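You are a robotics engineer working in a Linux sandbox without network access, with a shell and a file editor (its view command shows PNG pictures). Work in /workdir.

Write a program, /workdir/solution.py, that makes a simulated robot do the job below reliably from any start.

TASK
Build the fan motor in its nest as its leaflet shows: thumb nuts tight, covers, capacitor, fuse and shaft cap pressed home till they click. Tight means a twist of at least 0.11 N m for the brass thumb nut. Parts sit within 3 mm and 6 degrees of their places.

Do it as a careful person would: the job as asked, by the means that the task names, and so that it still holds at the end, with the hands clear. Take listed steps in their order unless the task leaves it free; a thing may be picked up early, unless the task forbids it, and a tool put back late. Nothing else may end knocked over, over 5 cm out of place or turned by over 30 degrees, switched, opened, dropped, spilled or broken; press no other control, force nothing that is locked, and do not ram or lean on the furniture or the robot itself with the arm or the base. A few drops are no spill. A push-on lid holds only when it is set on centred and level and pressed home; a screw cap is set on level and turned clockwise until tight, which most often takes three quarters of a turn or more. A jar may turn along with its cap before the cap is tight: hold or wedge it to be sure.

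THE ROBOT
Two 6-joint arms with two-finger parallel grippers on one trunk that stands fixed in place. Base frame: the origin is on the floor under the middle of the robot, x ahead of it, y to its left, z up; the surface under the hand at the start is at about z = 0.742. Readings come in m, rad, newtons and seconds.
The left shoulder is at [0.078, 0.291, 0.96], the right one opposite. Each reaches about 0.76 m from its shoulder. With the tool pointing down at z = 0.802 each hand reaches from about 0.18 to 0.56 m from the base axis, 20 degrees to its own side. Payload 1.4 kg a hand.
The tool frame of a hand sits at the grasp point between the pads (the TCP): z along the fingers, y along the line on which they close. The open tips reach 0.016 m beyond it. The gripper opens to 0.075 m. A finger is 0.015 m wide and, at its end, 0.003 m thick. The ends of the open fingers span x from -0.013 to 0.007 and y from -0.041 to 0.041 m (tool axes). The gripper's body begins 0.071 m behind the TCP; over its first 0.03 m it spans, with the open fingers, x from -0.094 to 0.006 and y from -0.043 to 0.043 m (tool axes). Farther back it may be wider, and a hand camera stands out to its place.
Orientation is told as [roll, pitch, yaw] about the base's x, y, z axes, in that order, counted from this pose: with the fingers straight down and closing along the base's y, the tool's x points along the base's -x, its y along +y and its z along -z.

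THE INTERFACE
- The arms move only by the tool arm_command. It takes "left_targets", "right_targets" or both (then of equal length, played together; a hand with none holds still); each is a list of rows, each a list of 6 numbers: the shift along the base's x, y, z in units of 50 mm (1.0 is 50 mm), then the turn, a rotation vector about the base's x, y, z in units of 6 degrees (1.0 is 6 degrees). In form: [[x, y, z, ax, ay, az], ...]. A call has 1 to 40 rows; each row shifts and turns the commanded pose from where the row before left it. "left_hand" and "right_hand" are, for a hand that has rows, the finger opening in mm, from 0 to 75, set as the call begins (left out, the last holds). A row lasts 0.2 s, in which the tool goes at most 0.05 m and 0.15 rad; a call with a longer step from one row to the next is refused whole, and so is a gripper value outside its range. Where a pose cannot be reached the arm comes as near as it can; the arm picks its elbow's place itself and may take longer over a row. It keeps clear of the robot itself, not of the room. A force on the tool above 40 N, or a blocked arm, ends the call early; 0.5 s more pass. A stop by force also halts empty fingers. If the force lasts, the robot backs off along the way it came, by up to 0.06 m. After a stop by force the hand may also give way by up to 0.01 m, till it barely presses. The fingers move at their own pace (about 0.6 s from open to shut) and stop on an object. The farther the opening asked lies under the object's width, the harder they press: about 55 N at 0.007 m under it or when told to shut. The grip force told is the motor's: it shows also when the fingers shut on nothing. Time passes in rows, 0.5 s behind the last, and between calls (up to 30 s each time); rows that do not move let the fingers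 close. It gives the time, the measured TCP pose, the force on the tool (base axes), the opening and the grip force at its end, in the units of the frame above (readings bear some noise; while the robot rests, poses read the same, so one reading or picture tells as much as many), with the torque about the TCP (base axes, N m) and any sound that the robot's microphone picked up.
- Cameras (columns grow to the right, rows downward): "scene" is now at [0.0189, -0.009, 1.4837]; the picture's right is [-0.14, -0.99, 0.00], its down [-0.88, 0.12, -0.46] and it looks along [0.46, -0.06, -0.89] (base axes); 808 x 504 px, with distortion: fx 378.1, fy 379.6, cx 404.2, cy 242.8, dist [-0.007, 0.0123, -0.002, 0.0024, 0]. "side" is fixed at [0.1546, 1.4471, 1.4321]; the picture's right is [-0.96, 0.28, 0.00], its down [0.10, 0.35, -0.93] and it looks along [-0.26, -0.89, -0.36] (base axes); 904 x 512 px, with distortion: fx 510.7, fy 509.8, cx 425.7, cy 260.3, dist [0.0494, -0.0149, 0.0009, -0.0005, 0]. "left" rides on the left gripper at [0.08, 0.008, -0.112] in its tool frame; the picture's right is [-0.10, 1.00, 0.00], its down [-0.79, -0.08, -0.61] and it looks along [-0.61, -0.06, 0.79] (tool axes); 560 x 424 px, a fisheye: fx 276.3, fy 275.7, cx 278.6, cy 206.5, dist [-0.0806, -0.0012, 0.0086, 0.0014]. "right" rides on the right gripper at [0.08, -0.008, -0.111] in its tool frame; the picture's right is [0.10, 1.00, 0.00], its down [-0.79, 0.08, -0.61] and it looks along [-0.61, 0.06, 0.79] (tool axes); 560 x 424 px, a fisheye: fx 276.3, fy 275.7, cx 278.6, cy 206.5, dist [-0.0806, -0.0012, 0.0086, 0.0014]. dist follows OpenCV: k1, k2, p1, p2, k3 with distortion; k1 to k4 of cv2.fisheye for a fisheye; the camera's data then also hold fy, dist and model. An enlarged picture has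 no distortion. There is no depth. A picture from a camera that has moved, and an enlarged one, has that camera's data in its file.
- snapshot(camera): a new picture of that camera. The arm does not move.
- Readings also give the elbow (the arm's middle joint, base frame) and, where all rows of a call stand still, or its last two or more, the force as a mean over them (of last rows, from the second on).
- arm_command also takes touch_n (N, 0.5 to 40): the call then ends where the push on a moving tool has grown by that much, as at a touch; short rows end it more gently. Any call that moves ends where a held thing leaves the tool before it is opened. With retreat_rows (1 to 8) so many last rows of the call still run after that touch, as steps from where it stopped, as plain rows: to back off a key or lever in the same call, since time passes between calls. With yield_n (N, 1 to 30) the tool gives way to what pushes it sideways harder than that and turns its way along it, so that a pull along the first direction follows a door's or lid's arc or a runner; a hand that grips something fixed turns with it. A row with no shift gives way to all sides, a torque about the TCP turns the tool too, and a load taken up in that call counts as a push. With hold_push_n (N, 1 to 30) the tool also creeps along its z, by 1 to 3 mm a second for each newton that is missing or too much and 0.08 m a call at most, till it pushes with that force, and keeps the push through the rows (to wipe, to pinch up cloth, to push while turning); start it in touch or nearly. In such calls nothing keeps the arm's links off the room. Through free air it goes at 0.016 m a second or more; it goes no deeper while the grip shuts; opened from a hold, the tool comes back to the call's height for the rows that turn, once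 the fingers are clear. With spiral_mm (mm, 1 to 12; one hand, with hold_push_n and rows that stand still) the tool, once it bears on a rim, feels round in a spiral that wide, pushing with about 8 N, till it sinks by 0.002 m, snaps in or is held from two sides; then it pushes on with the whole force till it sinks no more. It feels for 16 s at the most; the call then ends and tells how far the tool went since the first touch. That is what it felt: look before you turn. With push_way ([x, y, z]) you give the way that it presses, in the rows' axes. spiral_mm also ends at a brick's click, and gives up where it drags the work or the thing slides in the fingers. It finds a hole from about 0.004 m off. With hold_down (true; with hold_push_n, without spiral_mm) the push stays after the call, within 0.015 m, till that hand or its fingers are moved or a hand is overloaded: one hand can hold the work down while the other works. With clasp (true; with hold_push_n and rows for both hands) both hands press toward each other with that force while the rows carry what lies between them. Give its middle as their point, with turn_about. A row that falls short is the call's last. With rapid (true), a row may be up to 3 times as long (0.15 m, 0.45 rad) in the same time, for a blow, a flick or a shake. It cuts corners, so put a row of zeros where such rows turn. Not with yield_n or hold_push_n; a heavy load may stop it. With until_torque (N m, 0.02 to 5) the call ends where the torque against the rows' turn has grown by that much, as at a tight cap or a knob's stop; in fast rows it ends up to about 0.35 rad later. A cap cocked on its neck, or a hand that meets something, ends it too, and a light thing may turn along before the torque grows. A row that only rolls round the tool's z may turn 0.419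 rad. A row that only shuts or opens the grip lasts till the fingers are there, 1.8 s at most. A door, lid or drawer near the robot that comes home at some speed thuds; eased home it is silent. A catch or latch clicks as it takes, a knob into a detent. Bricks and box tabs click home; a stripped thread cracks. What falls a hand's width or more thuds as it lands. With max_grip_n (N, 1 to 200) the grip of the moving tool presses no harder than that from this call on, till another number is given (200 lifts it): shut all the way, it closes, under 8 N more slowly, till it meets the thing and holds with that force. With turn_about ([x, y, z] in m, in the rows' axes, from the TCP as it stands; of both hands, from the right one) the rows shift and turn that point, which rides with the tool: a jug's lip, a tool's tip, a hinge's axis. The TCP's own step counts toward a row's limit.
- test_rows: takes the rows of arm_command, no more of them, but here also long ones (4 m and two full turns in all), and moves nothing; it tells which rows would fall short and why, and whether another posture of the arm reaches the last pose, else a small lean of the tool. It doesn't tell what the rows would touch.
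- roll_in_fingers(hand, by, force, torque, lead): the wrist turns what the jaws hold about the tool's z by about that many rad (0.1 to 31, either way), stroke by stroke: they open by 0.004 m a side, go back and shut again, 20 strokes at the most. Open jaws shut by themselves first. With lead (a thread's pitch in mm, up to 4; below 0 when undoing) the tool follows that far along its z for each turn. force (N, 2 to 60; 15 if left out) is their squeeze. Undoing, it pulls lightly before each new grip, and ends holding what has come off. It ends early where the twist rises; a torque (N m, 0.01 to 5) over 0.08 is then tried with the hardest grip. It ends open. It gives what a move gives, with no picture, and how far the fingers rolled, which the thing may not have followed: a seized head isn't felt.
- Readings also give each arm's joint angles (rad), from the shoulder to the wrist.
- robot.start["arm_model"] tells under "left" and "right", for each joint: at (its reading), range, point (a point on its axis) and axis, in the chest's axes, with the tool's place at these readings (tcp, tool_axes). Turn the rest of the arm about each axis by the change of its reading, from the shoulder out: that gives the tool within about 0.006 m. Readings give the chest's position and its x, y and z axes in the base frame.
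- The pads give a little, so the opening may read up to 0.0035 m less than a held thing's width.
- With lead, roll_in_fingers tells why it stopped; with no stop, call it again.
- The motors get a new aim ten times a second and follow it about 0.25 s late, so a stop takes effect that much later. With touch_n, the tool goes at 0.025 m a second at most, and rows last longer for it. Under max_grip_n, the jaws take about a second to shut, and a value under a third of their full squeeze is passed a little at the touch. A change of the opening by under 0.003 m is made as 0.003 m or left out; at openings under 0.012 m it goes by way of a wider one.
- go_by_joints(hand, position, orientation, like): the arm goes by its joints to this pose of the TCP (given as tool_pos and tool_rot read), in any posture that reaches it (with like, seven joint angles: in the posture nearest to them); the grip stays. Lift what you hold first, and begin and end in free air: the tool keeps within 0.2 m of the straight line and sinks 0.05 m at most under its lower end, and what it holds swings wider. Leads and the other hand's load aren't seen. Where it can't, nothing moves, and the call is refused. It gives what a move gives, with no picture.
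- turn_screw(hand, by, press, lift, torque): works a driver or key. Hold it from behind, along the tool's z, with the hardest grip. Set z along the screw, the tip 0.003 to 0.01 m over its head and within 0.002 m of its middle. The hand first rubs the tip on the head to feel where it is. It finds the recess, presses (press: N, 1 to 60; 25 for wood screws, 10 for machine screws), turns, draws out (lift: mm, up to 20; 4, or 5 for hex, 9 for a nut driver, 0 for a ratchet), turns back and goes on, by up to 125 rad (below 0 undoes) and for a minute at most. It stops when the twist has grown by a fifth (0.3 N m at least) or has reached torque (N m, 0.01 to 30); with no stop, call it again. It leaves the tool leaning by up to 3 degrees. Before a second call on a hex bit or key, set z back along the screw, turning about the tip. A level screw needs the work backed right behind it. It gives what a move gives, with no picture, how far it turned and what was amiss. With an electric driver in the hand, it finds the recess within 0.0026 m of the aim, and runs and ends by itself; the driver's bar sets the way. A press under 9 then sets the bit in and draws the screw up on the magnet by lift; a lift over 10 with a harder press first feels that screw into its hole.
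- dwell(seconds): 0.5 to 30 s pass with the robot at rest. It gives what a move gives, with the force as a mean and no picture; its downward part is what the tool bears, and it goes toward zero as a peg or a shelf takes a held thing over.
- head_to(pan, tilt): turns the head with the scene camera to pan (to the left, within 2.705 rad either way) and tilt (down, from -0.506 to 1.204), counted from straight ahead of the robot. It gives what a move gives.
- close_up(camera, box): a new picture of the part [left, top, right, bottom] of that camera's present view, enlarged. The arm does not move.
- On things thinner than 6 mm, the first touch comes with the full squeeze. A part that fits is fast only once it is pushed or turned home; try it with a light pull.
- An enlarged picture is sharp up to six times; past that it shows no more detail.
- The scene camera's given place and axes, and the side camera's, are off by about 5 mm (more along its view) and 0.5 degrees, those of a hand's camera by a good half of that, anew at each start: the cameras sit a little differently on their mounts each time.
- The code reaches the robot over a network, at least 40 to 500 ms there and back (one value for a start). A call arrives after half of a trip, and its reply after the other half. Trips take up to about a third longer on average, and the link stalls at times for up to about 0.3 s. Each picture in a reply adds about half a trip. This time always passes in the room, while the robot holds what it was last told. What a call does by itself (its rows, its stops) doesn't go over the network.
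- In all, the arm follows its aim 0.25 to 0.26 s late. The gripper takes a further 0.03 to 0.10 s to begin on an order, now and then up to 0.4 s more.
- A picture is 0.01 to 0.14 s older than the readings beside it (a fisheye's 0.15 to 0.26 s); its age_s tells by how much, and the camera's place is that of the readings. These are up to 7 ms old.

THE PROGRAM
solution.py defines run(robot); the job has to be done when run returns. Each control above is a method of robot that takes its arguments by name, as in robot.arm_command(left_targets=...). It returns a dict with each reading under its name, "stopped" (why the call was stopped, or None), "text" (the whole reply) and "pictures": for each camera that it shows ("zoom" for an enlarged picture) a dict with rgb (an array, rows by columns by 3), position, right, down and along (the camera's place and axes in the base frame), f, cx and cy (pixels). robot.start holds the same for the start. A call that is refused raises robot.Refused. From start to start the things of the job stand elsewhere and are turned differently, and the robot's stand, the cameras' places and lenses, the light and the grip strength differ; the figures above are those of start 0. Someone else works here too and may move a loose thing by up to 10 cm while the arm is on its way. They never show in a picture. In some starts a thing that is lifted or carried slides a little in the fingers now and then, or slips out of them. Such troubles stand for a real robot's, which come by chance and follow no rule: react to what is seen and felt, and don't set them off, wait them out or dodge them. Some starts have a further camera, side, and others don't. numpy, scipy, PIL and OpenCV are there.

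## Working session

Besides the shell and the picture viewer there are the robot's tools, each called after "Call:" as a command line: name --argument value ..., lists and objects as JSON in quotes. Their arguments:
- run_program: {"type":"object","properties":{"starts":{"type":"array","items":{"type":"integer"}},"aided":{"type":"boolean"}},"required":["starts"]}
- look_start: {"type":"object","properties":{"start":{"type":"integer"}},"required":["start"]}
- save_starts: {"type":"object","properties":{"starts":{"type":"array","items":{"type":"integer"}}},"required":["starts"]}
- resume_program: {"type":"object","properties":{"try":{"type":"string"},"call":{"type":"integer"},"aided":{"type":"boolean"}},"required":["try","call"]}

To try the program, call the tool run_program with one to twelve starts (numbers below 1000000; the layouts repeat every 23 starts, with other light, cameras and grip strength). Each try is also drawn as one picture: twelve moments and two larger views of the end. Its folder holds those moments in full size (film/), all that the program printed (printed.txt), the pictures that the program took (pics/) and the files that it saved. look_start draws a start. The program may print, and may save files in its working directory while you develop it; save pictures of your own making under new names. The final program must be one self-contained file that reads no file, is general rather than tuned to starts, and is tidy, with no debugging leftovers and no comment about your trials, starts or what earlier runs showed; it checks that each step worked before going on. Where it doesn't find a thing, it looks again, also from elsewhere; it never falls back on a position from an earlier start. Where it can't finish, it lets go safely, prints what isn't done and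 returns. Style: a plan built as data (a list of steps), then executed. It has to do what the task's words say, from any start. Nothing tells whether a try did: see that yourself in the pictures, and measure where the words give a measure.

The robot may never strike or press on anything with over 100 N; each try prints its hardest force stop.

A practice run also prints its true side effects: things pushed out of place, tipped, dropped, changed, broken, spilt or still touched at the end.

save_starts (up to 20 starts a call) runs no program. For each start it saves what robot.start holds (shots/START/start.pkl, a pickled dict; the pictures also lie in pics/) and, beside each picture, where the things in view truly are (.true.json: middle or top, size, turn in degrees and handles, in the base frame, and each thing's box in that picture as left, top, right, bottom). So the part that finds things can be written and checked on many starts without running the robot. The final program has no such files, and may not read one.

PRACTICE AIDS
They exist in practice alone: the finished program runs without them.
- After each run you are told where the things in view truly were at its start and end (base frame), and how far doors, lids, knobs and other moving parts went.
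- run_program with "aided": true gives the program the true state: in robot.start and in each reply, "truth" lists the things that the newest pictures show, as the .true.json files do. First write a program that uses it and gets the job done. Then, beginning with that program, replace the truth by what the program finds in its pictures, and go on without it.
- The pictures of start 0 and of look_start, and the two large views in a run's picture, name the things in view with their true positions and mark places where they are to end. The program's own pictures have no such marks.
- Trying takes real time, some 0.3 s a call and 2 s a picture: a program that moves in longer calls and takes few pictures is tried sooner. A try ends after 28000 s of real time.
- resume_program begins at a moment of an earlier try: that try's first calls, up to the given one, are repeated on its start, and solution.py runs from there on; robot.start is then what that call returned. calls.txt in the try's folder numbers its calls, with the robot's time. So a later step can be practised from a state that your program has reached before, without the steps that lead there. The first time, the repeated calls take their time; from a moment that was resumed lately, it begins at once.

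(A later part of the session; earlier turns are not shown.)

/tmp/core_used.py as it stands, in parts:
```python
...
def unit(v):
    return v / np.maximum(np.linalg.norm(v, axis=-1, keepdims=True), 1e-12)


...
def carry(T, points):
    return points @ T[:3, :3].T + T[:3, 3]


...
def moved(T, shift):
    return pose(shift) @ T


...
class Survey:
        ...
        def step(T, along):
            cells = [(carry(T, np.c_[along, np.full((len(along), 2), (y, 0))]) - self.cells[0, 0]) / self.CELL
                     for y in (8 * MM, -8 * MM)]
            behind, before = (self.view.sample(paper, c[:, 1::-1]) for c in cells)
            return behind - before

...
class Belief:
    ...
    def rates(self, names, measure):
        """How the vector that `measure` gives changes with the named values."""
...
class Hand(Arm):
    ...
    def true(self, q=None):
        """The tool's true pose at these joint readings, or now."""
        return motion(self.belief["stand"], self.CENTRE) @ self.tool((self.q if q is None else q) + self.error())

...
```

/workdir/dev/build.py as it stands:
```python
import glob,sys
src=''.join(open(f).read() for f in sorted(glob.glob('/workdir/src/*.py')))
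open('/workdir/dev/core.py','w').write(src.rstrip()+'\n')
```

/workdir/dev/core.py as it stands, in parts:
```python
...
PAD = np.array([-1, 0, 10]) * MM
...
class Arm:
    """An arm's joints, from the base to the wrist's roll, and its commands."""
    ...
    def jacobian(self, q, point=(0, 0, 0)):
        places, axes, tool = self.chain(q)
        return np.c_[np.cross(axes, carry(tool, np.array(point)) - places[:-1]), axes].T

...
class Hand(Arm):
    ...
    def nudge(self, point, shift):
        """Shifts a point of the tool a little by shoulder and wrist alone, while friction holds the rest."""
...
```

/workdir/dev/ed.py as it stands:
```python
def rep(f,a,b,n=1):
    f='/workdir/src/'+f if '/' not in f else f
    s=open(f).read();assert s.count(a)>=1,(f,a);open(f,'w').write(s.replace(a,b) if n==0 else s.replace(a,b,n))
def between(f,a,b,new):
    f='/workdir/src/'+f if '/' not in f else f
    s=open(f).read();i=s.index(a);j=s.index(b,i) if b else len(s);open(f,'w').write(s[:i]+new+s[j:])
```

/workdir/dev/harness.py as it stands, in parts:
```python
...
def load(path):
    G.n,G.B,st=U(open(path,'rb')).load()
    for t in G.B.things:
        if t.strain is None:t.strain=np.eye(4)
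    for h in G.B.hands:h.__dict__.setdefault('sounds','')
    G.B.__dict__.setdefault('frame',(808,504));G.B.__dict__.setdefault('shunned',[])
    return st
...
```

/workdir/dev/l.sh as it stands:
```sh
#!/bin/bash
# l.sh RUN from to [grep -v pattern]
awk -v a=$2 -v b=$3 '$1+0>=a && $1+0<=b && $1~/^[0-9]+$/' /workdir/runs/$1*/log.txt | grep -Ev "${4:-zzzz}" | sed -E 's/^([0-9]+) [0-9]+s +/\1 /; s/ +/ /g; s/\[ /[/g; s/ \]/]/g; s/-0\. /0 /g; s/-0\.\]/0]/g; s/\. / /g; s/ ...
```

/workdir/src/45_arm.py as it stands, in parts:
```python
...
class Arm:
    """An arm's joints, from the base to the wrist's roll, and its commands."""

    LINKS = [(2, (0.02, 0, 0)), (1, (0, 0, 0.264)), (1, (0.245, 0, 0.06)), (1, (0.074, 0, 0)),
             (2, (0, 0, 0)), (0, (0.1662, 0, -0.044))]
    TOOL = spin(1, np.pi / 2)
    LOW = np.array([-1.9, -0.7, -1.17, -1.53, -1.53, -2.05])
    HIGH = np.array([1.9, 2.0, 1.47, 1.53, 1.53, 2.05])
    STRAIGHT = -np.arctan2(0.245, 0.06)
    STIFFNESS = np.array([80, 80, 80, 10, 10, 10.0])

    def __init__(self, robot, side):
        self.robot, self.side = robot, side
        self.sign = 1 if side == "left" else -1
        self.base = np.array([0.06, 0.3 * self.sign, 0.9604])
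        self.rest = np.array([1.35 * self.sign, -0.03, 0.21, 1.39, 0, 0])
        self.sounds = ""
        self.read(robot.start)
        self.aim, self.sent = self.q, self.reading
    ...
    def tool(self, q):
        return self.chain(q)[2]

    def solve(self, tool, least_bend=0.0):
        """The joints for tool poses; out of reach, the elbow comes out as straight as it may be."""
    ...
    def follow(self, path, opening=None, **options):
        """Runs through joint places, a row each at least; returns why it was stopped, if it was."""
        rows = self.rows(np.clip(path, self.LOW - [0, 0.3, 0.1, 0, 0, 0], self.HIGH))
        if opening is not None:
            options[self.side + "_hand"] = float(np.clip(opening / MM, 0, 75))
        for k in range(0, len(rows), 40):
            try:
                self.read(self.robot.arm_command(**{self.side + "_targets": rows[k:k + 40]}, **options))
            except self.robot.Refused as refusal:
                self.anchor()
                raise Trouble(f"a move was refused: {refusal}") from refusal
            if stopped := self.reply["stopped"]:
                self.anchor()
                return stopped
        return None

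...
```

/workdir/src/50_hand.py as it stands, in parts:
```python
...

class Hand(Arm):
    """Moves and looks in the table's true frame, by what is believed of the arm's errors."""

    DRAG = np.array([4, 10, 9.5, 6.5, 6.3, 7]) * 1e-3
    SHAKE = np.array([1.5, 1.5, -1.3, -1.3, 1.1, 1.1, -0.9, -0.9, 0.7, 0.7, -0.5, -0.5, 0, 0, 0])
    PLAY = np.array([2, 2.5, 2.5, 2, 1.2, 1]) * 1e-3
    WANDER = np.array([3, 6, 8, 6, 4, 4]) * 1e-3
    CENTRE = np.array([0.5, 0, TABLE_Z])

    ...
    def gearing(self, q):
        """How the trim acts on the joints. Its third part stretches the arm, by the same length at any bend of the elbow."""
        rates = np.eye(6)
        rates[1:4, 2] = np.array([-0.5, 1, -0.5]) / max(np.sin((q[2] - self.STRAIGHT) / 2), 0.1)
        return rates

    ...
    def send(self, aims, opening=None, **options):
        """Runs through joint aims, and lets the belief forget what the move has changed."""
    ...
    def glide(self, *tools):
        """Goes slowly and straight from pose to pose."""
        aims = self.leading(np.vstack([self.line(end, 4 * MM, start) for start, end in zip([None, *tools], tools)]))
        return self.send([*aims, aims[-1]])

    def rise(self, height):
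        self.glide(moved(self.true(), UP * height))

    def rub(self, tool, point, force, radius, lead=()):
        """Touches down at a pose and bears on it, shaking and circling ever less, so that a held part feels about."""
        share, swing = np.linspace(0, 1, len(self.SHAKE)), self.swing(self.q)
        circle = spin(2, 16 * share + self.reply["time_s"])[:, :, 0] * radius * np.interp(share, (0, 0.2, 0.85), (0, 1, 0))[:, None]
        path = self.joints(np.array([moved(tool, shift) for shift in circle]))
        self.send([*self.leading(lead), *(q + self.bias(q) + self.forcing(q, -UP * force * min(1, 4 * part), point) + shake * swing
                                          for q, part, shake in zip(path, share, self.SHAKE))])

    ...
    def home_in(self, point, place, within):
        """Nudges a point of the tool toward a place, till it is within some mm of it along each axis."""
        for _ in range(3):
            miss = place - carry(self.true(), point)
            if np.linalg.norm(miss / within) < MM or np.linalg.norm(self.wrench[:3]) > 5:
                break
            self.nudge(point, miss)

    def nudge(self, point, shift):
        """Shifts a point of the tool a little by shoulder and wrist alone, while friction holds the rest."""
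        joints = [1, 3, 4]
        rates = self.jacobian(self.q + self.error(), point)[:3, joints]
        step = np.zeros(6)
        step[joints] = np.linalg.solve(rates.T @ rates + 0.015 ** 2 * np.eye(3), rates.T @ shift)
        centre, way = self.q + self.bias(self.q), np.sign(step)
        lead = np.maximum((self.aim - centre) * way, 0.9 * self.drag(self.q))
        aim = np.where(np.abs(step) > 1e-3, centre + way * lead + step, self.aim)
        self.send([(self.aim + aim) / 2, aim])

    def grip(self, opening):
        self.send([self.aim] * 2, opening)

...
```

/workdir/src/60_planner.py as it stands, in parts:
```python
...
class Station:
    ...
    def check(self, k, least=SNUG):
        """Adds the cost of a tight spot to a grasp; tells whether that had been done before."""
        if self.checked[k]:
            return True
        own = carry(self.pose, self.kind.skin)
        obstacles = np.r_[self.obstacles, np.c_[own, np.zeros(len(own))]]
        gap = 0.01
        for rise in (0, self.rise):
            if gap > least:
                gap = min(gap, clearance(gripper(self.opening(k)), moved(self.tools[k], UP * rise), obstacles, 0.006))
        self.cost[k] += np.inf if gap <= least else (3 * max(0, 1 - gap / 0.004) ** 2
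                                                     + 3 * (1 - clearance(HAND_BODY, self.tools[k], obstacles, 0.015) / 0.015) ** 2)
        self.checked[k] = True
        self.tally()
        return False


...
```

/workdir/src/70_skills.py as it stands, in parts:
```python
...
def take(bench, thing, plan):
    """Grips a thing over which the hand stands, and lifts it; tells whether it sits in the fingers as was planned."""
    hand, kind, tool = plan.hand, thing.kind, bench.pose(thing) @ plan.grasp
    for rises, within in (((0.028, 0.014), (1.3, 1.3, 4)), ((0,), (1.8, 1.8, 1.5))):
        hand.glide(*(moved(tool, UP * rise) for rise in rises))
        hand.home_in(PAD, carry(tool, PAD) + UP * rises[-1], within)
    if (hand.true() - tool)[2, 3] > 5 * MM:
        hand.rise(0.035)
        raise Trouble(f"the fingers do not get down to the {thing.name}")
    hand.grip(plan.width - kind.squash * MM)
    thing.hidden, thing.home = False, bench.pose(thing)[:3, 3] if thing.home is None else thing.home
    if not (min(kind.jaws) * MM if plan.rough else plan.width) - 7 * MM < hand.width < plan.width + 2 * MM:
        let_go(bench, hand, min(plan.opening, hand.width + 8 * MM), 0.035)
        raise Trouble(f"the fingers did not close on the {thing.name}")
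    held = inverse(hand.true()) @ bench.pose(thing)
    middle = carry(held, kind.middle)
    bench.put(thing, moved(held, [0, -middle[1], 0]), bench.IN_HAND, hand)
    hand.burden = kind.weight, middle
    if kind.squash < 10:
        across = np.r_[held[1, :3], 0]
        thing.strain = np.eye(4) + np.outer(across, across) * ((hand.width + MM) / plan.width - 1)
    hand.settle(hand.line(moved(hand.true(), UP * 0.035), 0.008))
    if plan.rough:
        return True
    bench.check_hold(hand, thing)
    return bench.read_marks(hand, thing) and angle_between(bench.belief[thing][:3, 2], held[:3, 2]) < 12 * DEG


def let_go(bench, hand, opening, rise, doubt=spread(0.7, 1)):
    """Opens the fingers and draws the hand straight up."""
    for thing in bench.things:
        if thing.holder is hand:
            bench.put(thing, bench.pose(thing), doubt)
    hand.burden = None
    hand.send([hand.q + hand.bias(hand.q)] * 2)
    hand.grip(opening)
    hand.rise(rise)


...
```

```bash
cd /workdir; grep -n "def \|^class " src/30_vision.py; sed -n '/def right_way_round/,/^$/p;/def resting_fits/,/^$/p;/def samples/,/^$/p' src/30_vision.py; cat dev/harness.py | head -120
```

```text
4:def camera_of(picture):
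9:def in_sight(eye, points, bodies):
20:class View:
26:    def __init__(self, picture, camera, doubt=spread(0, 0)):
36:    def eye(self):
39:    def depth(self, points):
42:    def project(self, points):
46:    def holds(self, pixels, margin=0):
49:    def onto_level(self, pixels, z):
55:    def sample(image, pixels):
60:    def visible(self, points, bodies):
65:    def silhouette(self, bodies):
75:    def marked(self, kind, T, others):
88:    def right_way_round(self, kind, T, others, lead=0.0):
97:    def edges(self, bodies, others=(), gap=7):
111:    def normals(self, points, tangents):
116:    def crossings(self, pixels, normals, reach):
132:    def slopes(self, shrink):
143:    def response(self, shrink):
152:    def shifts(self, bodies, others, about, prior, reach, count=3):
174:    def settle(self, bodies, others, about, prior, twist, widths):
199:    def fit(self, bodies, others, about, prior, search=0.0):
215:    def resting_fits(self, kind, pixel, others, attitudes, reach):
235:class Fit:
    def right_way_round(self, kind, T, others, lead=0.0):
        """Of the ways in which a marked thing could rest within the same outline, the one that its marks show, and by what lead."""
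        ways = 4 if kind.square else 2
        turned = [kind.turned_over(T, 2 * np.pi * k / ways) for k in range(ways)]
        fits = [self.fit([(kind.solids, one)], others, carry(T, kind.middle), spread(2, 2), 4 * MM) for one in turned]
        scores = np.array([self.marked(kind, fit.motion @ one, others) + 5 * fit.support for fit, one in zip(fits, turned)])
        scores[0] += lead
        return turned[scores.argmax()] if scores.argmax() else T, np.ptp(np.sort(scores)[-2:])

    def resting_fits(self, kind, pixel, others, attitudes, reach):
        """The support and the pose of some good fits of a kind on the table near a pixel, at any turn."""
        fits = []
        for attitude in attitudes:
            place = self.onto_level(pixel, carry(kind.resting((0, 0), 0, attitude), kind.bulk.middle)[2])
            level = attitude in (LYING, ON_EDGE)
            prior = self.doubt + (spread((10, 10, 2), 9) if level and kind.height > 0.1 else spread((10, 10, 0.3), (0.2, 0.2, 8)))
            period = 2 * np.pi / (max(kind.turns, 1) if not level else 1 if len(kind.solids) > 1 else 2)
            step, tries = np.clip(0.005 / kind.radius, 5 * DEG, 15 * DEG), []
            for yaw in np.arange(0, period, step) if level or kind.turns else [0.0]:
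                T = kind.resting(place, yaw, attitude)
                score, twist = self.shifts([(kind.solids, T)], others, place, prior, reach, 1)[0]
                tries.append((score, moved(T, twist[:3])))
            for _, T in sorted(tries, key=lambda one: -one[0])[:3]:
                fit = self.fit([(kind.solids, T)], others, carry(T, kind.bulk.middle), prior)
                fits.append((fit.support, fit.motion @ T))
        return fits

"""dev harness: logging, overlays, state pickles"""
import sys,os,pickle,io,types,traceback,time
sys.path.insert(0,'/workdir/dev')
import numpy as np,cv2
np.set_printoptions(precision=1,suppress=True,linewidth=200)
C=types.ModuleType('core');sys.modules['core']=C
_src=open('/workdir/dev/core.py').read();open('core_used.py','w').write(_src);exec(compile(_src,os.path.abspath('core_used.py'),'exec'),C.__dict__)
from core import *
G=types.SimpleNamespace(n=0,t=0,B=None,R=None,truth=None,on=True,hook=None)
LOG=open('log.txt','w',buffering=1)
def log(*a): print(G.n,'%.0fs'%G.t,*a,file=LOG)
class Proxy:
    def __init__(s,r): s._r=r;s.start=r.start;s.Refused=r.Refused
    def __getattr__(s,k):
        f=getattr(s._r,k)
        def g(**kw):
            G.n+=1;r=f(**kw);G.t=r.get('time_s',G.t);G.last=r
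            if r.get('truth'):G.truth=r['truth']
            if r.get('stopped'):log('STOPPED',r['stopped'])
            for line in r.get('text','').split('\n'):
                if line and not line.startswith(('left','right','chest','head pan','time_s','stopped','stops so far')) and k!='close_up':log('TEXT',line[:260])
            return r
        return g
class P(pickle.Pickler):
    def persistent_id(s,o):
        if isinstance(o,Proxy):return 'robot'
        if isinstance(o,C.Kind):return next(k for k,v in {**KINDS,'nest':NEST}.items() if v is o)
        if isinstance(o,C.View):return 'none'
class U(pickle.Unpickler):
    def persistent_load(s,k): return G.R if k=='robot' else None if k=='none' else {**KINDS,'nest':NEST}[k]
def save(tag,*st):
    with open(f'state_{tag}_{G.n}.pkl','wb') as f:P(f).dump((G.n,G.B,st))
def load(path):
    G.n,G.B,st=U(open(path,'rb')).load()
    for t in G.B.things:
        if t.strain is None:t.strain=np.eye(4)
    for h in G.B.hands:h.__dict__.setdefault('sounds','')
    G.B.__dict__.setdefault('frame',(808,504));G.B.__dict__.setdefault('shunned',[])
    return st
def rel(T):
    N=G.B.pose(G.B.nest);L=inverse(N)@T;p=L[:3,3]/MM;p[2]=(T[2,3]-TABLE_Z)/MM
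    return 'at %s tilt %s yaw %.1f'%(p,np.degrees(L[:2,2]),np.degrees(np.arctan2(L[1,0],L[0,0])))
def held(h): return next((t for t in G.B.things if t.holder is h),None) if G.B else None
def wrapm(cls,name,after=None,before=None):
    f=getattr(cls,name)
    def g(*a,**k):
        x=before(*a,**k) if before else None
        r=f(*a,**k)
        if after:after(r,x,*a,**k)
        return r
    setattr(cls,name,g)
def a_send(r,x,h,aims,*a,**k):
    if G.B is None or G.B.nest.lost:return
    t=held(h);who=[f.name for f in traceback.extract_stack()[:-2] if f.name not in('g','move','send')][-2:]
    log(' ',h.side[0],'.'.join(who),len(aims),rel(G.B.pose(t)) if t else 'tcp %s'%(h.true()[:3,3]/MM),'F',h.wrench[:3],'w%.1f g%.0f'%(h.width/MM,h.squeeze),'Tz%.2f'%h.wrench[5] if 'stroke' in who else '')
wrapm(C.Hand,'send',a_send)
NL=open('nudge.txt','w',buffering=1)
def a_nudge(r,x,h,point,shift): print(*np.round(np.r_[x[0]*1e3,(x[1]-x[0])*1e3,(h.aim-x[0])*1e3,(h.q-x[0])*1e3,h.bias(h.q)*1e3,shift*1e3,(carry(h.true(),point)-carry(h.true(x[0]),point))*1e3,h.wrench[2]],2),file=NL)
wrapm(C.Hand,'nudge',a_nudge,lambda h,*a:(h.q,h.aim))
def a_fit(r,x,*a,**k): G.fit=r
wrapm(C.View,'fit',a_fit)
def a_study(r,x,B,h,V,t,*a,**k):
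    f=G.fit;tw=twist_of(f.motion,f.about)
    log('   see',t.name,'ok' if r else 'NO','sup %.2f n%d'%(f.support,f.count),'d',tw[:3]/MM,tw[3:]/DEG,rel(B.pose(t)) if t is not B.nest else '')
    if not hasattr(V,'im'):V.im=(255*(V.rgb/255.)**.75).astype(np.uint8);pickle.dump((dict(rgb=None,f=V.f,cx=V.centre[0],cy=V.centre[1]),V.camera,h.true(),h.width,t.name,x),open(f'v_{G.n}.pkl','wb'));cv2.imwrite(f'raw_{G.n}.png',V.rgb[...,::-1])
    cam=V.camera;V.camera=h.camera()
    Pt,_=V.edges(B.bodies(B.group(t)),B.in_the_way(h,V,t),8)
    for u in V.project(Pt):cv2.circle(V.im,tuple(int(round(x*16)) for x in u),18,((255,0,255) if t.holder else (0,255,255)) if r else (255,0,0),-1,cv2.LINE_AA,4)
    V.camera=cam;cv2.imwrite(f'look_{G.n}.jpg',V.im[::-1,::-1,::-1])
wrapm(C.Bench,'study',a_study,lambda B,h,V,t,*a,**k:B.pose(t))
def a_plan(p,x,B,t,*a,**k):
    pit=lambda T:np.arctan2(-T[2,0],-T[2,2])/DEG
    log('PLAN',t.name,p and '%s pitch %.0f>%.0f final %s cost %.1f open %.0f goal %s'%(p.hand.side,pit(B.pose(t)@p.grasp),pit(p.tool),p.final,p.cost,p.opening/MM,rel(p.goal)))
wrapm(C,'plan_carry',a_plan);wrapm(C,'plan_held',a_plan);wrapm(C,'plan_aside',a_plan);wrapm(C,'plan_rough',a_plan)
wrapm(C.Bench,'read_marks',lambda r,x,B,h,t:t.kind.marks and log('   marks %.1f>%.1f'%(x,t.sure),'FLIP'*(not r)),lambda B,h,t:t.sure)
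C.print=lambda *a:log('PRINT',*a)
wrapm(C.Bench,'recognise',lambda r,x,B,h,t:r or log('OTHERWISE',t.name,rel(B.pose(t))))
def a_over(S,x,B):
    G.S=S;cv2.imwrite(f'over_{G.n}.png',S.view.rgb[...,::-1])
wrapm(C.Bench,'overview',a_over)
def a_survey(r,x,B,*a,**k):
    G.B=B;log('SURVEY lost',[t.name for t in B.things if t.lost])
    V=G.S.view;im=V.rgb.copy()
    for u in V.project(V.edges(B.bodies(B.present()),(),4)[0]):cv2.circle(im,tuple(int(round(x*16)) for x in u),10,(255,0,255),-1,cv2.LINE_AA,4)
    cv2.imwrite(f'survey_{G.n}.jpg',im[...,::-1]);G.S=None
wrapm(C.Bench,'survey',a_survey)
wrapm(C.Bench,'aim_camera',lambda r,x,B,h:log('mount',r,'%.2f'%G.fit.support,twist_of(G.fit.motion,G.fit.about)*1e3))
def a_cal(r,x,B,h): log('offsets',h.side,h.error()*1e3,'trim',h.trim*1e3)
wrapm(C,'calibrate',a_cal)
wrapm(C,'turn_nut',lambda r,x,h,st,se,sw,an:log('TWIST %.3f sweep %.0f lean %.0f asked %.1f turns'%(r,sw/DEG,angle_between(st[:3,2],-UP)/DEG,an/6.28)))
wrapm(C,'fetch',lambda r,x,*a,**k:save('f%02d'%G.k,*r))
def go(robot,steps,state=None,extra=None,fix=None,tries=2):
    C.TRIES=tries
    G.R=Proxy(robot);k=-1;skip=None
    try:
        if state:
            import glob
            st=load(sorted(glob.glob(f'/workdir/runs/{state[0]}*/state_*_{state[1]}.pkl'))[-1])
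            if st:
                f=C.fetch
                def once(*a,**kw): C.fetch=f;return st
                C.fetch=once
            if fix:fix(G.B)
        else: G.B=C.Bench(G.R,[s.part for s in PLAN if isinstance(s,Place)])
        for k in steps:
            G.k=k
            if k==skip:continue
            if C.fetch.__name__!='once':save('s%02d'%k)
            log('==== STEP',k,PLAN[k]);open('mem.txt','a').write('%d cpu %.0f peak %.0f\n'%(k,time.process_time(),__import__('resource').getrusage(0).ru_maxrss/1024))
            if not C.perform(G.B,PLAN[k]):
                print('GAVE UP at',k,PLAN[k],'call',G.n)
                if k not in(3,4,5,6,14,20,22,24,26,32,33):break
                skip=k+1 if k in(3,5,32) else None
        save('s%02d'%(k+1))
        if extra:extra(G.B)
        else:
            with tolerated():C.clear_hands(G.B)
        print('done',G.n,'calls')
    except Exception as e:
        log(traceback.format_exc());print('FAIL at call',G.n,repr(e)[:200])
```

```bash
cd /workdir; grep -n "STEP\|PRINT" runs/038_start134/log.txt | tail -12 | cut -c1-150; bash dev/l.sh 038_start134 436 452 | cut -c1-190; echo; bash dev/l.sh 038_start129 205 245 | cut -c1-170 | head -60
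```

```text
288:248 552s ==== STEP 10 press the felt ring home
289:248 552s ==== STEP 11 set the black cover in
322:277 613s ==== STEP 12 press the black cover home
338:291 636s ==== STEP 13 set the spacer in
414:351 732s PRINT Trouble: the spacer does not go in
462:394 812s ==== STEP 14 gather the parts behind the nest
463:394 812s ==== STEP 15 set the stator in
493:419 866s ==== STEP 16 set the rotor in
529:451 939s PRINT Trouble: the fingers do not get down to the rotor
537:456 947s PRINT Trouble: no grasp brings the rotor to its place
544:460 947s PRINT Trouble: no grasp brings the rotor to its place
551:464 947s PRINT Trouble: no grasp brings the rotor to its place
436 see shield ok sup 0.85 n374 d [-0.1 0 0.1] [0.1 0 0] at [-105.6 125.1 27.2] tilt [0.1 0.1] yaw 75.3
437 l set_aside.rub 25 at [-109.8 122.2 -0.8] tilt [0.1 0] yaw 75.0 F [0.2 -0.6 0.2] w20.0 g55 
438 l set_aside.let_go 2 tcp [552.7 311.9 776.4] F [1 0.4 -1] w20.0 g55 
439 l let_go.grip 2 tcp [552.8 311.8 776.3] F [-0.4 0.1 0.5] w35.1 g0 
440 l rise.glide 10 tcp [554.5 311.5 811.6] F [-0.9 -0.5 -0.1] w35.1 g0 
440 PLAN rotor left pitch 92>92 final True cost 16.9 open 22 goal at [0 0 14.3] tilt [0 0] yaw 0.0
441 l travel.settle 36 tcp [725.9 35.3 897.6] F [1.2 -1.1 0.2] w22.1 g0 
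442 see rotor ok sup 0.70 n153 d [5.4 1 3.6] [0 -0.1 0.1] at [253.6 74.2 0] tilt [0.2 0.1] yaw 45.1
443 l approach.settle 16 tcp [729.4 35.4 898.3] F [-0.2 -0.7 -0.6] w22.1 g0 
444 see rotor ok sup 0.65 n160 d [0.6 -0.8 0.6] [-0.1 -0.1 0] at [254 74.2 0] tilt [0.2 0.1] yaw 45.1
445 l take.glide 17 tcp [773.4 25.9 885.3] F [-2.7 0.2 1] w22.1 g0 
446 l home_in.nudge 2 tcp [771.9 22.3 886.7] F [-4 2.6 1.6] w22.1 g0 
447 l take.glide 8 tcp [771.1 23.2 867.9] F [-2.1 1.7 2] w22.1 g0 
448 l home_in.nudge 2 tcp [770.7 20.7 869.3] F [2.1 -0.1 -0.6] w22.1 g0 
449 l home_in.nudge 2 tcp [771.5 21.7 872.9] F [0.5 -0.9 -1.5] w22.1 g0 
450 l home_in.nudge 2 tcp [772.8 22 888.8] F [0.4 0.5 0.5] w22.1 g0 
451 l rise.glide 10 tcp [770.3 21.5 917.6] F [1.5 -1.5 -0.5] w22.1 g0 
451 PRINT Trouble: the fingers do not get down to the rotor
452 l clear_hands.park 37 tcp [106.1 524.6 998] F [-0.5 -1.2 -0.1] w22.1 g0 

205 r rise.glide 8 tcp [583.9 63.8 815.4] F [-0.3 -0.4 -1.3] w39.3 g0 
206 r inspect.settle 16 tcp [585 64.5 816.1] F [-1.5 -0.2 -0.6] w39.3 g0 
207 see nest ok sup 0.76 n555 d [0.6 -0.4 0.1] [0 -0.1 -0.1] 
208 see felt ring ok sup 0.78 n190 d [-0.4 -0.5 0.2] [0.1 -0.1 0] at [0.3 -0.2 13.1] tilt [0.1 -0.1] yaw 90.0
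208 ==== STEP 10 press the felt ring home
208 ==== STEP 11 set the black cover in
208 PLAN black cover right pitch 56>56 final True cost 11.4 open 56 goal at [0 0 13] tilt [0 0] yaw 0.0
209 r approach.travel 3 tcp [575 58.2 861.7] F [2.1 1.2 -0.4] w39.3 g0 
210 r travel.settle 26 tcp [443 109.8 792.1] F [-0.3 0.6 -0.5] w56.3 g0 
211 see black cover ok sup 0.81 n398 d [0.2 -1.5 1.2] [0 0.3 0] at [-57.5 -113.6 0] tilt [0 0.3] yaw 89.5
212 r approach.settle 16 tcp [443.2 107.3 792.1] F [-0.6 0.8 -0.1] w56.3 g0 
213 see black cover ok sup 0.81 n396 d [0.3 -0.1 0.3] [0.1 0.1 0] at [-57.4 -113.5 0] tilt [0 0.3] yaw 89.5
214 r take.glide 13 tcp [470.6 124 791.8] F [-1.3 -0.3 0.3] w56.3 g0 
215 r home_in.nudge 2 tcp [469.3 121.6 785.6] F [-0.6 -1.2 0.8] w56.3 g0 
216 r take.glide 5 tcp [468.1 122.5 773.8] F [-1.4 -0.3 1.1] w56.3 g0 
217 r take.grip 2 tcp [468.4 122.7 774] F [-0.6 -0.6 1] w41.2 g54 
218 r take.settle 20 at [-59.5 -113.1 36] tilt [0.3 0.3] yaw 89.6 F [0 -0.1 0] w41.2 g54 
219 see black cover ok sup 0.66 n567 d [0.3 0.1 -0.1] [-0.1 0.1 0] at [-59.6 -112.8 36] tilt [0.2 0.4] yaw 89.6
219 PLAN black cover right pitch 56>56 final True cost 4.6 open 48 goal at [0 0 13] tilt [0 0] yaw 105.0
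220 r travel.settle 28 at [0.8 -0.7 39.7] tilt [-0.2 0.1] yaw 104.9 F [-0.6 0.4 -0.5] w41.2 g54 
221 see nest ok sup 0.76 n530 d [0.7 -0.2 0.4] [0.1 -0.1 0] 
222 see black cover ok sup 0.65 n436 d [-0.1 -0.1 0.1] [-0.1 0.1 0] at [0.7 -1.5 39.3] tilt [-0.4 0.3] yaw 104.9
222 see felt ring ok sup 0.78 n178 d [-0.2 -0.2 0.1] [-0.1 0.2 0] at [0.4 -0.3 13] tilt [0.1 0] yaw 90.0
223 r home_in.nudge 2 at [0.5 0.1 39] tilt [-0.3 -0.1] yaw 104.8 F [-1.8 -0.7 0.4] w41.2 g54 
224 r enter.glide 5 at [0 0.7 28.3] tilt [0.3 -0.1] yaw 104.9 F [-0.7 -0.7 1.4] w41.2 g54 
225 r enter.rub 15 at [1.8 -2.7 23.9] tilt [-0.5 0.6] yaw 104.9 F [-0.1 0.4 0.3] w41.2 g54 
226 see nest ok sup 0.74 n525 d [-0.3 0.3 -0.5] [-0.1 0.1 0] 
227 see black cover ok sup 0.59 n423 d [0.1 0.2 0] [0.1 -0.1 0] at [1.9 -2.3 24.4] tilt [-0.3 0.4] yaw 104.9
227 see felt ring ok sup 0.98 n60 d [-0.4 0.2 0] [0 0 0] at [0.3 -0.5 13] tilt [0.1 0] yaw 90.0
228 r lower.rub 19 at [-1.1 0.1 14.4] tilt [0 0] yaw 105.1 F [-1.1 -0.5 2.6] w41.1 g54 
229 r press.push 3 at [-0.1 0.1 13.8] tilt [0 0.1] yaw 104.9 F [1.3 0.5 3.3] w41.1 g54 
230 r press.push 3 at [0.7 -1.3 11.1] tilt [-0.3 0.5] yaw 104.9 F [-1.3 -0.6 6.9] w41.1 g54 
231 r press.push 3 at [2.2 -3.2 7.8] tilt [-0.7 1] yaw 104.9 F [-1.8 -0.1 11.4] w41.2 g54 
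232 r press.push 3 at [2.1 -4.5 5.9] tilt [-0.8 1.1] yaw 104.9 F [0.6 0.1 14.2] w41.2 g54 
233 r press.push 3 at [4.4 -6.9 1.9] tilt [-1.3 1.7] yaw 104.9 F [-0.5 0.1 18.2] w41.2 g53 
234 STOPPED stopped in row 3 (right hand): the arm was blocked; the commanded pose is now the measured one
234 TEXT heard: snap
235 r press.push 3 at [-0.9 -0.6 13.9] tilt [0.5 -0.5] yaw 105.0 F [1.2 1.8 0.7] w41.2 g54 
236 r press.push 4 at [-0.4 -1.2 13.7] tilt [0.2 0] yaw 105.0 F [-0.7 0.1 -0.8] w41.2 g54 
237 r do.let_go 2 tcp [582.7 63.7 787.7] F [-0.1 -0.3 -1.2] w41.2 g54 
238 r let_go.grip 2 tcp [582.8 63.7 787.8] F [0 -0.2 -0.3] w48.2 g0 
239 r rise.glide 8 tcp [584.1 63.2 812.6] F [1.2 0 0.4] w48.2 g0 
240 r inspect.settle 16 tcp [582.9 62.1 811.8] F [1.2 -0.2 -0.1] w48.2 g0 
241 see nest ok sup 0.76 n527 d [0.3 -0.2 0.5] [0 -0.1 0] 
242 see black cover ok sup 0.71 n324 d [-0.7 -0.2 0.5] [0.1 0.1 0] at [0 -0.5 13.4] tilt [0.1 0.1] yaw 105.0
242 ==== STEP 12 press the black cover home
242 ==== STEP 13 set the spacer in
242 PLAN spacer left pitch 24>24 final True cost 4.1 open 30 goal at [0 0 35.5] tilt [0 0] yaw 0.0
243 r travel.park 32 tcp [114.8 -505.4 998.7] F [-0.7 0.9 0.4] w48.2 g0 
244 l travel.settle 32 tcp [379.8 289.9 796.3] F [-1.1 -0.6 0.4] w29.5 g0 
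245 see spacer ok sup 0.93 n206 d [4.2 0.6 1.7] [0.3 0.6 0.1] at [-219.4 -186.9 0] tilt [0.2 0.6] yaw 89.5
```

```bash
cd /workdir; ls runs/038_start134 | grep -v "^look\|^raw\|^v_\|^state" ; ls runs/038_start134/film; cat dev/st1.py | head -30; ls shots | tr '\n' ' '; python - <<'E'
import json
for s in (19,14,12,8):
    try:
        d=json.load(open(f'shots/{s}/pics/000_scene.true.json'))
    except Exception as e: print(s,e);continue
    print(s,[ (t.get('name'),t.get('middle') or t.get('top'),t.get('turn')) for t in (d if isinstance(d,list) else d['things']) if any(k in t.get('name','') for k in('rotor','nest','block','base'))])
E
```

```text
calls.txt
core_used.py
film
film.png
log.txt
mem.txt
nudge.txt
over_362.png
over_456.png
over_460.png
over_464.png
over_468.png
over_50.png
over_6.png
pics
printed.txt
solution.py
survey_362.jpg
survey_456.jpg
survey_460.jpg
survey_464.jpg
survey_468.jpg
survey_50.jpg
survey_6.jpg
00_0s.png
01_38s.png
02_88s.png
03_118s.png
04_159s.png
05_204s.png
06_299s.png
07_382s.png
08_474s.png
09_595s.png
10_821s.png
11_959s.png
# geometry of the nut strokes at a state: python st1.py RUN STEP
import sys,glob,os,types
os.chdir('/tmp');sys.path.insert(0,'/workdir/dev')
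from harness import *
import harness
G.R=None
def ld(run,k):
    f=sorted(glob.glob(f'/workdir/runs/{run}/state_s{k:02d}_*.pkl'))[-1];load(f);return G.B
if __name__=='__main__':
  for run,k in(('038_start123',24),('038_start132',22),('038_start127',22),('038_start127',20)):
    B=ld(run,k);nut=B.last_built('nut');N=B.pose(B.nest);seat=carry(N,np.array(PLAN[k].seat)*MM)
    h,start,sweep=widest_stroke(B,nut,seat)
    print(run,'nest',N[:3,3]*1e3,'yaw %.0f'%(heading(N[:3,0])/DEG),'seat',seat*1e3,h.side,'sweep %.0f'%(sweep/DEG),'start',start[:3,3]*1e3)
    ob={t.name+str(i):B.cloud(t) for i,t in enumerate(B.placed) if t is not nut}
    for a in np.linspace(0,sweep,6):
        T=motion(np.r_[0,0,0,-UP*a],seat)@start;out=[]
        for w in(.017,.026):
            g={n:clearance(gripper(w),T,c[(np.linalg.norm((c[:,:3]-seat)[:,:2],axis=1)>4*MM)],.02) for n,c in ob.items()};g=sorted(g.items(),key=lambda x:x[1])[:2];out.append(' '.join('%s %.1f'%(n,v*1e3) for n,v in g))
        print('  %3.0f'%(a/DEG),T[:3,3]*1e3,np.round(h.joints(T),2).tolist(),' | '.join(out))
0 1 10 11 12 13 14 15 16 17 18 19 2 3 4 5 6 7 8 9 19 [('rotor', None, None)]
14 [('rotor', None, None)]
12 [('rotor', None, None)]
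8 [('rotor', None, None)]
```

```bash
cd /workdir; python - <<'E'
import json
d=json.load(open('shots/19/pics/000_scene.true.json'))
d=d if isinstance(d,list) else d
print(str(d)[:500])
for s in (19,14,12,8):
    d=json.load(open(f'shots/{s}/pics/000_scene.true.json'))
    th=d if isinstance(d,list) else d['things']
    print(s,[t for t in th if 'rotor' in str(t.get('name'))])
E
grep -n "" runs/038_start134/nudge.txt | tail -4 | cut -c1-330; cat runs/038_start134/printed.txt | cut -c1-300 | head
```

```text
{'time_s': 0.0, 'things': [{'name': 'stator', 'centre': [0.453, 0.304, 0.763], 'size': [0.08, 0.08, 0.042], 'yaw': 54.0, 'tilt': 0, 'foot_top_z': [0.742, 0.784], 'box': [338, 265, 379, 298]}, {'name': 'rotor', 'centre': [0.778, 0.018, 0.809], 'size': [0.045, 0.045, 0.135], 'yaw': 125.0, 'tilt': 0, 'foot_top_z': [0.742, 0.877], 'box': [514, 161, 536, 207]}, {'name': 'front motor shield', 'centre': [0.648, 0.024, 0.756], 'size': [0.08, 0.08, 0.029], 'yaw': -55.0, 'tilt': 0, 'foot_top_z': [0.742, 0
19 [{'name': 'rotor', 'centre': [0.778, 0.018, 0.809], 'size': [0.045, 0.045, 0.135], 'yaw': 125.0, 'tilt': 0, 'foot_top_z': [0.742, 0.877], 'box': [514, 161, 536, 207]}]
14 [{'name': 'rotor', 'centre': [0.749, -0.013, 0.764], 'size': [0.045, 0.045, 0.135], 'yaw': 177.0, 'tilt': 90, 'foot_top_z': [0.733, 0.795], 'box': [449, 138, 506, 159]}]
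12 [{'name': 'rotor', 'centre': [0.76, -0.158, 0.809], 'size': [0.045, 0.045, 0.135], 'yaw': 172.0, 'tilt': 0, 'foot_top_z': [0.742, 0.877], 'box': [434, 104, 450, 143]}]
8 [{'name': 'rotor', 'centre': [0.611, -0.262, 0.809], 'size': [0.045, 0.045, 0.135], 'yaw': -133.0, 'tilt': 0, 'foot_top_z': [0.742, 0.877], 'box': [434, 149, 454, 192]}]
54:-418.64 1549.82 -1098.69 -462.16 194.34 56.87 1.24 63.68 -99.21 38.89 -4.64 -7.21 1.24 87.56 -99.21 -37.05 -28.32 -7.21 -1.64 15.72 12.01 -77.9 -15.72 -1.59 2.1 6.87 -16.13 1.93 -1.45 1.56 -0.11 -3.73 -11.65 -1.59 -3.77 1.69 1.6
55:-422.64 1590.61 -1122.07 -468.45 193.64 51.78 -2.94 51.87 -75.96 47.33 8.51 -2.17 -2.94 65.15 -75.96 -20.11 -9.86 -2.17 -1.92 16.7 -9.19 -39.3 -5.9 0.45 2.1 6.87 -16.13 1.93 -1.45 1.56 2.11 -0.98 -8.05 -0.48 -2.52 1.73 -0.6
56:-424.55 1607.31 -1131.26 -507.74 187.74 52.23 -1.02 48.45 -66.78 19.19 -3.96 -2.62 -1.02 -17.36 -66.78 92.1 16.19 -2.62 -0.53 -21.7 -2.2 57.63 9.4 0.13 2.1 6.87 -16.13 1.93 -1.45 1.56 2.58 1.54 -9.84 0.77 1.0 3.12 -1.5
57:-425.09 1585.61 -1133.46 -450.11 197.14 52.36 -0.49 4.35 -64.57 34.47 6.79 -2.76 -0.49 46.39 -64.57 -41.43 11.31 -2.76 -0.8 -5.65 11.35 -71.07 9.16 -1.17 2.1 6.87 -16.13 1.93 -1.45 1.56 1.79 0.53 -13.03 1.27 0.45 16.46 0.5
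GAVE UP at 16 set the rotor in call 468
done 468 calls
```

```bash
cd /workdir; grep -n "STEP 16\|PRINT" runs/038_start129/log.txt | cut -c1-150 | head -20; n=$(grep "STEP 16" runs/038_start129/log.txt | cut -d' ' -f1); bash dev/l.sh 038_start129 $n $((n+22)) | cut -c1-170 | head -40
```

```text
406:336 823s ==== STEP 16 set the rotor in
422:351 863s PRINT Trouble: the fingers do not get down to the rotor
440:371 905s PRINT Trouble: the fingers did not close on the rotor
455:388 949s PRINT Trouble: the fingers do not get down to the rotor
475:408 1000s PRINT Trouble: the fingers do not get down to the rotor
336 see stator ok sup 0.77 n273 d [-1.1 0.4 0.1] [0.1 0.6 0.1] at [-0.4 -1 37.9] tilt [0.1 0.6] yaw -179.9
336 ==== STEP 16 set the rotor in
336 PLAN rotor right pitch 31>34 final False cost 14.8 open 22 goal at [-97.1 -117.5 22.4] tilt [-56.3 10.5] yaw -131.3
337 l travel.park 27 tcp [112 512.1 1006.4] F [0.8 1.9 -0.1] w75.0 g0 
339 r travel.settle 49 tcp [724.5 -84.7 784.3] F [2.3 -0.2 -0.1] w21.7 g0 
340 see rotor ok sup 0.71 n179 d [-7.4 -0.3 1] [1.2 0.2 -1.5] at [150.3 157.7 24.7] tilt [-57.2 3.5] yaw -2.3
341 r approach.settle 16 tcp [717.8 -86.3 784.7] F [0.2 -0.4 -0.3] w21.7 g0 
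342 see rotor ok sup 0.69 n187 d [-0.7 1.1 -0.3] [0.2 0.1 0] at [150 157.5 24.7] tilt [-57.2 3.5] yaw -1.8
343 r take.glide 14 tcp [745.1 -66.5 789.6] F [-1.8 -0.7 1.2] w21.7 g0 
344 r home_in.nudge 2 tcp [744.8 -66.7 788.1] F [-1.7 -0.7 1.9] w21.6 g0 
345 r home_in.nudge 2 tcp [744.9 -66.6 788.1] F [-2.7 -0.9 0.8] w21.6 g0 
346 r home_in.nudge 2 tcp [744.9 -66.5 787.9] F [-2.2 -1.5 1.5] w21.6 g0 
347 r take.glide 6 tcp [749.9 -67.5 786.8] F [-1.6 -0.4 1.4] w21.6 g0 
348 r home_in.nudge 2 tcp [749.9 -66.9 786.1] F [-0.6 0.6 2.2] w21.5 g0 
349 r home_in.nudge 2 tcp [748.8 -67.6 783.2] F [-0.7 0.4 3] w21.5 g0 
350 r home_in.nudge 2 tcp [748.6 -67 782.4] F [0 -0.7 4.3] w21.5 g0 
351 r rise.glide 10 tcp [747.7 -67.4 813.6] F [2.9 0.4 -1.4] w21.7 g0 
351 PRINT Trouble: the fingers do not get down to the rotor
352 r clear_hands.park 34 tcp [117.7 -514.2 999.8] F [0.2 -1 1.1] w21.7 g0 
356 SURVEY lost []
356 PLAN rotor right pitch 37>38 final False cost 14.3 open 22 goal at [-102.5 -131.9 22.4] tilt [-49.4 29.1] yaw -146.9
358 r travel.settle 48 tcp [724.4 -89.3 791.2] F [-0.2 -0.5 -0.9] w21.7 g0 
```

```bash
cd /workdir; python dev/build.py; cat > dev/n1.py <<'E'
import sys,glob,types
sys.path.insert(0,'/workdir/dev')
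import numpy as np
from core import *
np.set_printoptions(precision=1,suppress=True,linewidth=200)
a=Arm.__new__(Arm);a.base=np.array([.06,.3,.9604])
D=np.vstack([np.loadtxt(f,ndmin=2) for f in glob.glob('/workdir/runs/03[68]_*/nudge.txt')])
q,b0,b1,dq,bias,sh,act,fz=np.split(D,[6,12,18,24,30,33,36],1)
S=[];R=[]
for k in range(len(D)):
    J=a.jacobian(q[k]/1e3,PAD)[:3,[1,3,4]];U,s,Vt=np.linalg.svd(J);S.append(s[-1]);R.append(U)
S=np.array(S);R=np.array(R)
free=np.abs(fz[:,0])<2
for lo,hi in((0,.015),(.015,.03),(.03,.05),(.05,.08),(.08,.12),(.12,1)):
    m=(S>lo)&(S<=hi)&free
    be=np.einsum('nij,ni->nj',R[m],sh[m]);af=np.einsum('nij,ni->nj',R[m],sh[m]-act[m])
    print(lo,hi,m.sum(),'before',np.sqrt((be**2).mean(0)),'after',np.sqrt((af**2).mean(0)),'max after',np.abs(af).max(0),'wrist moved',np.sqrt((dq[m,3]**2).mean()).round(0),'elbow lead rms',np.sqrt(((b0-bias)[m,2]**2).mean()).round(0))
for lo,hi in((-1.2,-1.05),(-1.05,-.9),(-.9,-.7),(-.7,-.4),(-.4,2)):
    m=(q[:,2]/1e3>lo)&(q[:,2]/1e3<=hi)&free
    print('elbow',lo,hi,m.sum(),'before',np.sqrt((sh[m]**2).mean(0)),'after',np.sqrt(((sh-act)[m]**2).mean(0)),'aim-q elbow',np.percentile(b0[m,2],[5,50,95]),'bias',np.percentile(bias[m,2],[5,50,95]))
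E
python dev/n1.py
```

```text
0 0.015 4 before [10.5  2.2  3.1] after [17.8  1.   3.6] max after [29.2  1.8  4.4] wrist moved 63.0 elbow lead rms 62.0/workdir/dev/n1.py:17: RuntimeWarning: Mean of empty slice.
  print(lo,hi,m.sum(),'before',np.sqrt((be**2).mean(0)),'after',np.sqrt((af**2).mean(0)),'max after',np.abs(af).max(0),'wrist moved',np.sqrt((dq[m,3]**2).mean()).round(0),'elbow lead rms',np.sqrt(((b0-bias)[m,2]**2).mean()).round(0))
numpy/_core/_methods.py:136: RuntimeWarning: invalid value encountered in divide
  ret = um.true_divide(
Traceback (most recent call last):
  File "/workdir/dev/n1.py", line 17, in <module>
    print(lo,hi,m.sum(),'before',np.sqrt((be**2).mean(0)),'after',np.sqrt((af**2).mean(0)),'max after',np.abs(af).max(0),'wrist moved',np.sqrt((dq[m,3]**2).mean()).round(0),'elbow lead rms',np.sqrt(((b0-bias)[m,2]**2).mean()).round(0))
                                                                                                       ~~~~~~~~~~~~~~^^^
ValueError: zero-size array to reduction operation maximum which has no identity
```

```bash
cd /workdir; sed -i 's/for lo,hi in((0,.015),(.015,.03),(.03,.05),(.05,.08),(.08,.12),(.12,1)):/for lo,hi in((0,.03),(.03,.05),(.05,.08),(.08,.12),(.12,1)):/' dev/n1.py; python dev/n1.py 2>&1 | tail -12
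```

```text
0 0.03 4 before [10.5  2.2  3.1] after [17.8  1.   3.6] max after [29.2  1.8  4.4] wrist moved 63.0 elbow lead rms 62.0
0.03 0.05 1 before [2.2 1.6 1.4] after [0.5 0.5 0.9] max after [0.5 0.5 0.9] wrist moved 24.0 elbow lead rms 4.0
0.05 0.08 39 before [2.5 1.1 1. ] after [1.7 0.7 0.6] max after [4.1 2.4 1.6] wrist moved 15.0 elbow lead rms 6.0
0.08 0.12 182 before [4.4 1.3 1.2] after [3.9 0.9 0.8] max after [26.8  3.2  4.6] wrist moved 14.0 elbow lead rms 16.0
0.12 1 1070 before [3.  1.4 1. ] after [2.4 1.2 0.7] max after [12.7  7.2  3.5] wrist moved 11.0 elbow lead rms 11.0
elbow -1.2 -1.05 25 before [3.6 2.4 8.6] after [ 3.9  1.3 11.4] aim-q elbow [-99.3 -17.9  63.5] bias [-23.4  -0.5  52.8]
elbow -1.05 -0.9 69 before [2.2 1.9 4.2] after [2.1 1.5 3.3] aim-q elbow [-58.2 -11.   40.4] bias [-44.3 -13.1  14. ]
elbow -0.9 -0.7 267 before [2.1 1.4 3.5] after [1.9 1.3 2.7] aim-q elbow [-44.5  -3.5  31.5] bias [-37.1  -6.3  15.6]
elbow -0.7 -0.4 262 before [1.9 1.3 2.8] after [1.5 1.  2. ] aim-q elbow [-34.   -3.   23.5] bias [-33.4  -5.8  11.6]
elbow -0.4 2 668 before [1.7 1.3 1.7] after [1.2 0.9 1.2] aim-q elbow [-17.4  -0.5  14. ] bias [-17.8  -3.2   9.9]
```

```bash
cd /workdir; cat > /tmp/e1.py <<'E'
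import sys;sys.path.insert(0,'/workdir/dev')
from ed import *
rep('src/45_arm.py','''    STRAIGHT = -np.arctan2(0.245, 0.06)
''','''    STRAIGHT = -np.arctan2(0.245, 0.06)
    STRETCH = np.array([0, -0.49, 1, -0.51, 0, 0])      # bends the elbow and leaves the tool's direction and height
''')
rep('src/45_arm.py','''        rows = self.rows(np.clip(path, self.LOW - [0, 0.3, 0.1, 0, 0, 0], self.HIGH))
''','''        path = path + np.outer(np.maximum(self.LOW[2] + 0.04 - np.array(path)[:, 2], 0), self.STRETCH)
        rows = self.rows(np.clip(path, self.LOW - [0, 0.3, 0, 0, 0, 0], self.HIGH))
''')
rep('src/50_hand.py','''        rates[1:4, 2] = np.array([-0.5, 1, -0.5]) / max(''','''        rates[:, 2] = self.STRETCH / max(''')
between('src/50_hand.py','''        step[joints] = np.linalg.solve''','''        self.send([(self.aim + aim) / 2, aim])''','''        step[joints] = np.linalg.solve(rates.T @ rates + 0.03 ** 2 * np.eye(3), rates.T @ shift)
        way, drag = np.sign(step), self.drag(self.q)
        slack = np.clip(0.9 * drag - (self.aim - self.bias(self.q) - self.q) * way, 0, 2.2 * drag)
        aim = self.aim + (way * slack + step) * (np.abs(step) > 1e-3)
''')
rep('src/50_hand.py','''    def rub(self''','''    def withdraw(self, distance):
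        self.glide(moved(self.true(), way_out(self.true()) * distance))

    def rub(self''')
rep('src/50_hand.py','''class Hand(Arm):''','''def way_out(tool):
    """The direction in which open fingers come off what lies between them: up, and sideways too if the hand is rolled."""
    closing = tool[:3, 1]
    return unit(UP - closing * closing[2]) if abs(closing[2]) > 0.2 else UP


class Hand(Arm):''')
rep('src/70_skills.py','''        hand.glide(*(moved(tool, UP * rise) for rise in rises))
        hand.home_in(PAD, carry(tool, PAD) + UP * rises[-1], within)
    if (hand.true() - tool)[2, 3] > 5 * MM:
        hand.rise(0.035)''','''        hand.glide(*(moved(tool, way_out(tool) * rise) for rise in rises))
        hand.home_in(PAD, carry(tool, PAD) + way_out(tool) * rises[-1], within)
    if (hand.true() - tool)[2, 3] > 5 * MM:
        hand.withdraw(0.035)''')
rep('src/70_skills.py','''    hand.grip(opening)
    hand.rise(rise)''','''    hand.grip(opening)
    hand.withdraw(rise)''')
rep('src/70_skills.py','"""Opens the fingers and draws the hand straight up."""','"""Opens the fingers and draws the hand off."""')
rep('src/60_planner.py','moved(self.tools[k], UP * rise), obstacles, 0.006))','moved(self.tools[k], way_out(self.tools[k]) * rise), obstacles, 0.006))')
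E
python /tmp/e1.py
grep -n "PRINT\|OTHERWISE\|STEP 1[456]" runs/038_start123/log.txt | cut -c1-150 | head -20; echo; grep -n "PRINT\|OTHERWISE\|STEP 1[456]" runs/038_start127/log.txt | cut -c1-150 | head -20
```

```text
116:100 260s PRINT Trouble: the fuse does not sit right
492:419 934s ==== STEP 14 gather the parts behind the nest
508:430 987s PRINT Trouble: the fingers do not get down to the shaft cap
539:460 1069s ==== STEP 15 set the stator in
575:489 1135s ==== STEP 16 set the rotor in
597:508 1196s PRINT Trouble: the rotor is not where it was
606:519 1240s PRINT Trouble: the rotor is not where it was
615:530 1284s PRINT Trouble: the rotor is not where it was
1309:1184 3123s PRINT Trouble: the hand's camera does not find the nest
1315:1193 3143s PRINT Trouble: the hand's camera does not find the nest
1321:1202 3162s PRINT Trouble: the hand's camera does not find the nest
1327:1211 3182s PRINT Trouble: the hand's camera does not find the nest
1350:1233 3228s PRINT Trouble: the hand's camera does not find the nest
1378:1261 3290s PRINT Trouble: the hand's camera does not find the nest
1407:1290 3355s PRINT Trouble: the hand's camera does not find the nest
1434:1317 3415s PRINT Trouble: the hand's camera does not find the nest

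366:313 691s ==== STEP 14 gather the parts behind the nest
367:313 691s ==== STEP 15 set the stator in
398:338 743s ==== STEP 16 set the rotor in
529:452 920s PRINT Trouble: the rotor does not go in
535:457 938s PRINT Trouble: something is in the way where the rotor was to be set down
549:470 970s PRINT Trouble: the rotor is not where it was
557:479 999s PRINT Trouble: the rotor is not where it was
1459:1350 2883s PRINT Trouble: the hand's camera does not find the nest
1465:1359 2903s PRINT Trouble: the hand's camera does not find the nest
1471:1368 2923s PRINT Trouble: the hand's camera does not find the nest
1477:1377 2942s PRINT Trouble: the hand's camera does not find the nest
1508:1402 3002s PRINT Trouble: the nut is not where it was
1520:1410 3047s PRINT Trouble: the nut is not where it was
1531:1417 3092s PRINT Trouble: the nut is not where it was
1555:1439 3142s PRINT Trouble: the fingers do not get down to the nut
```

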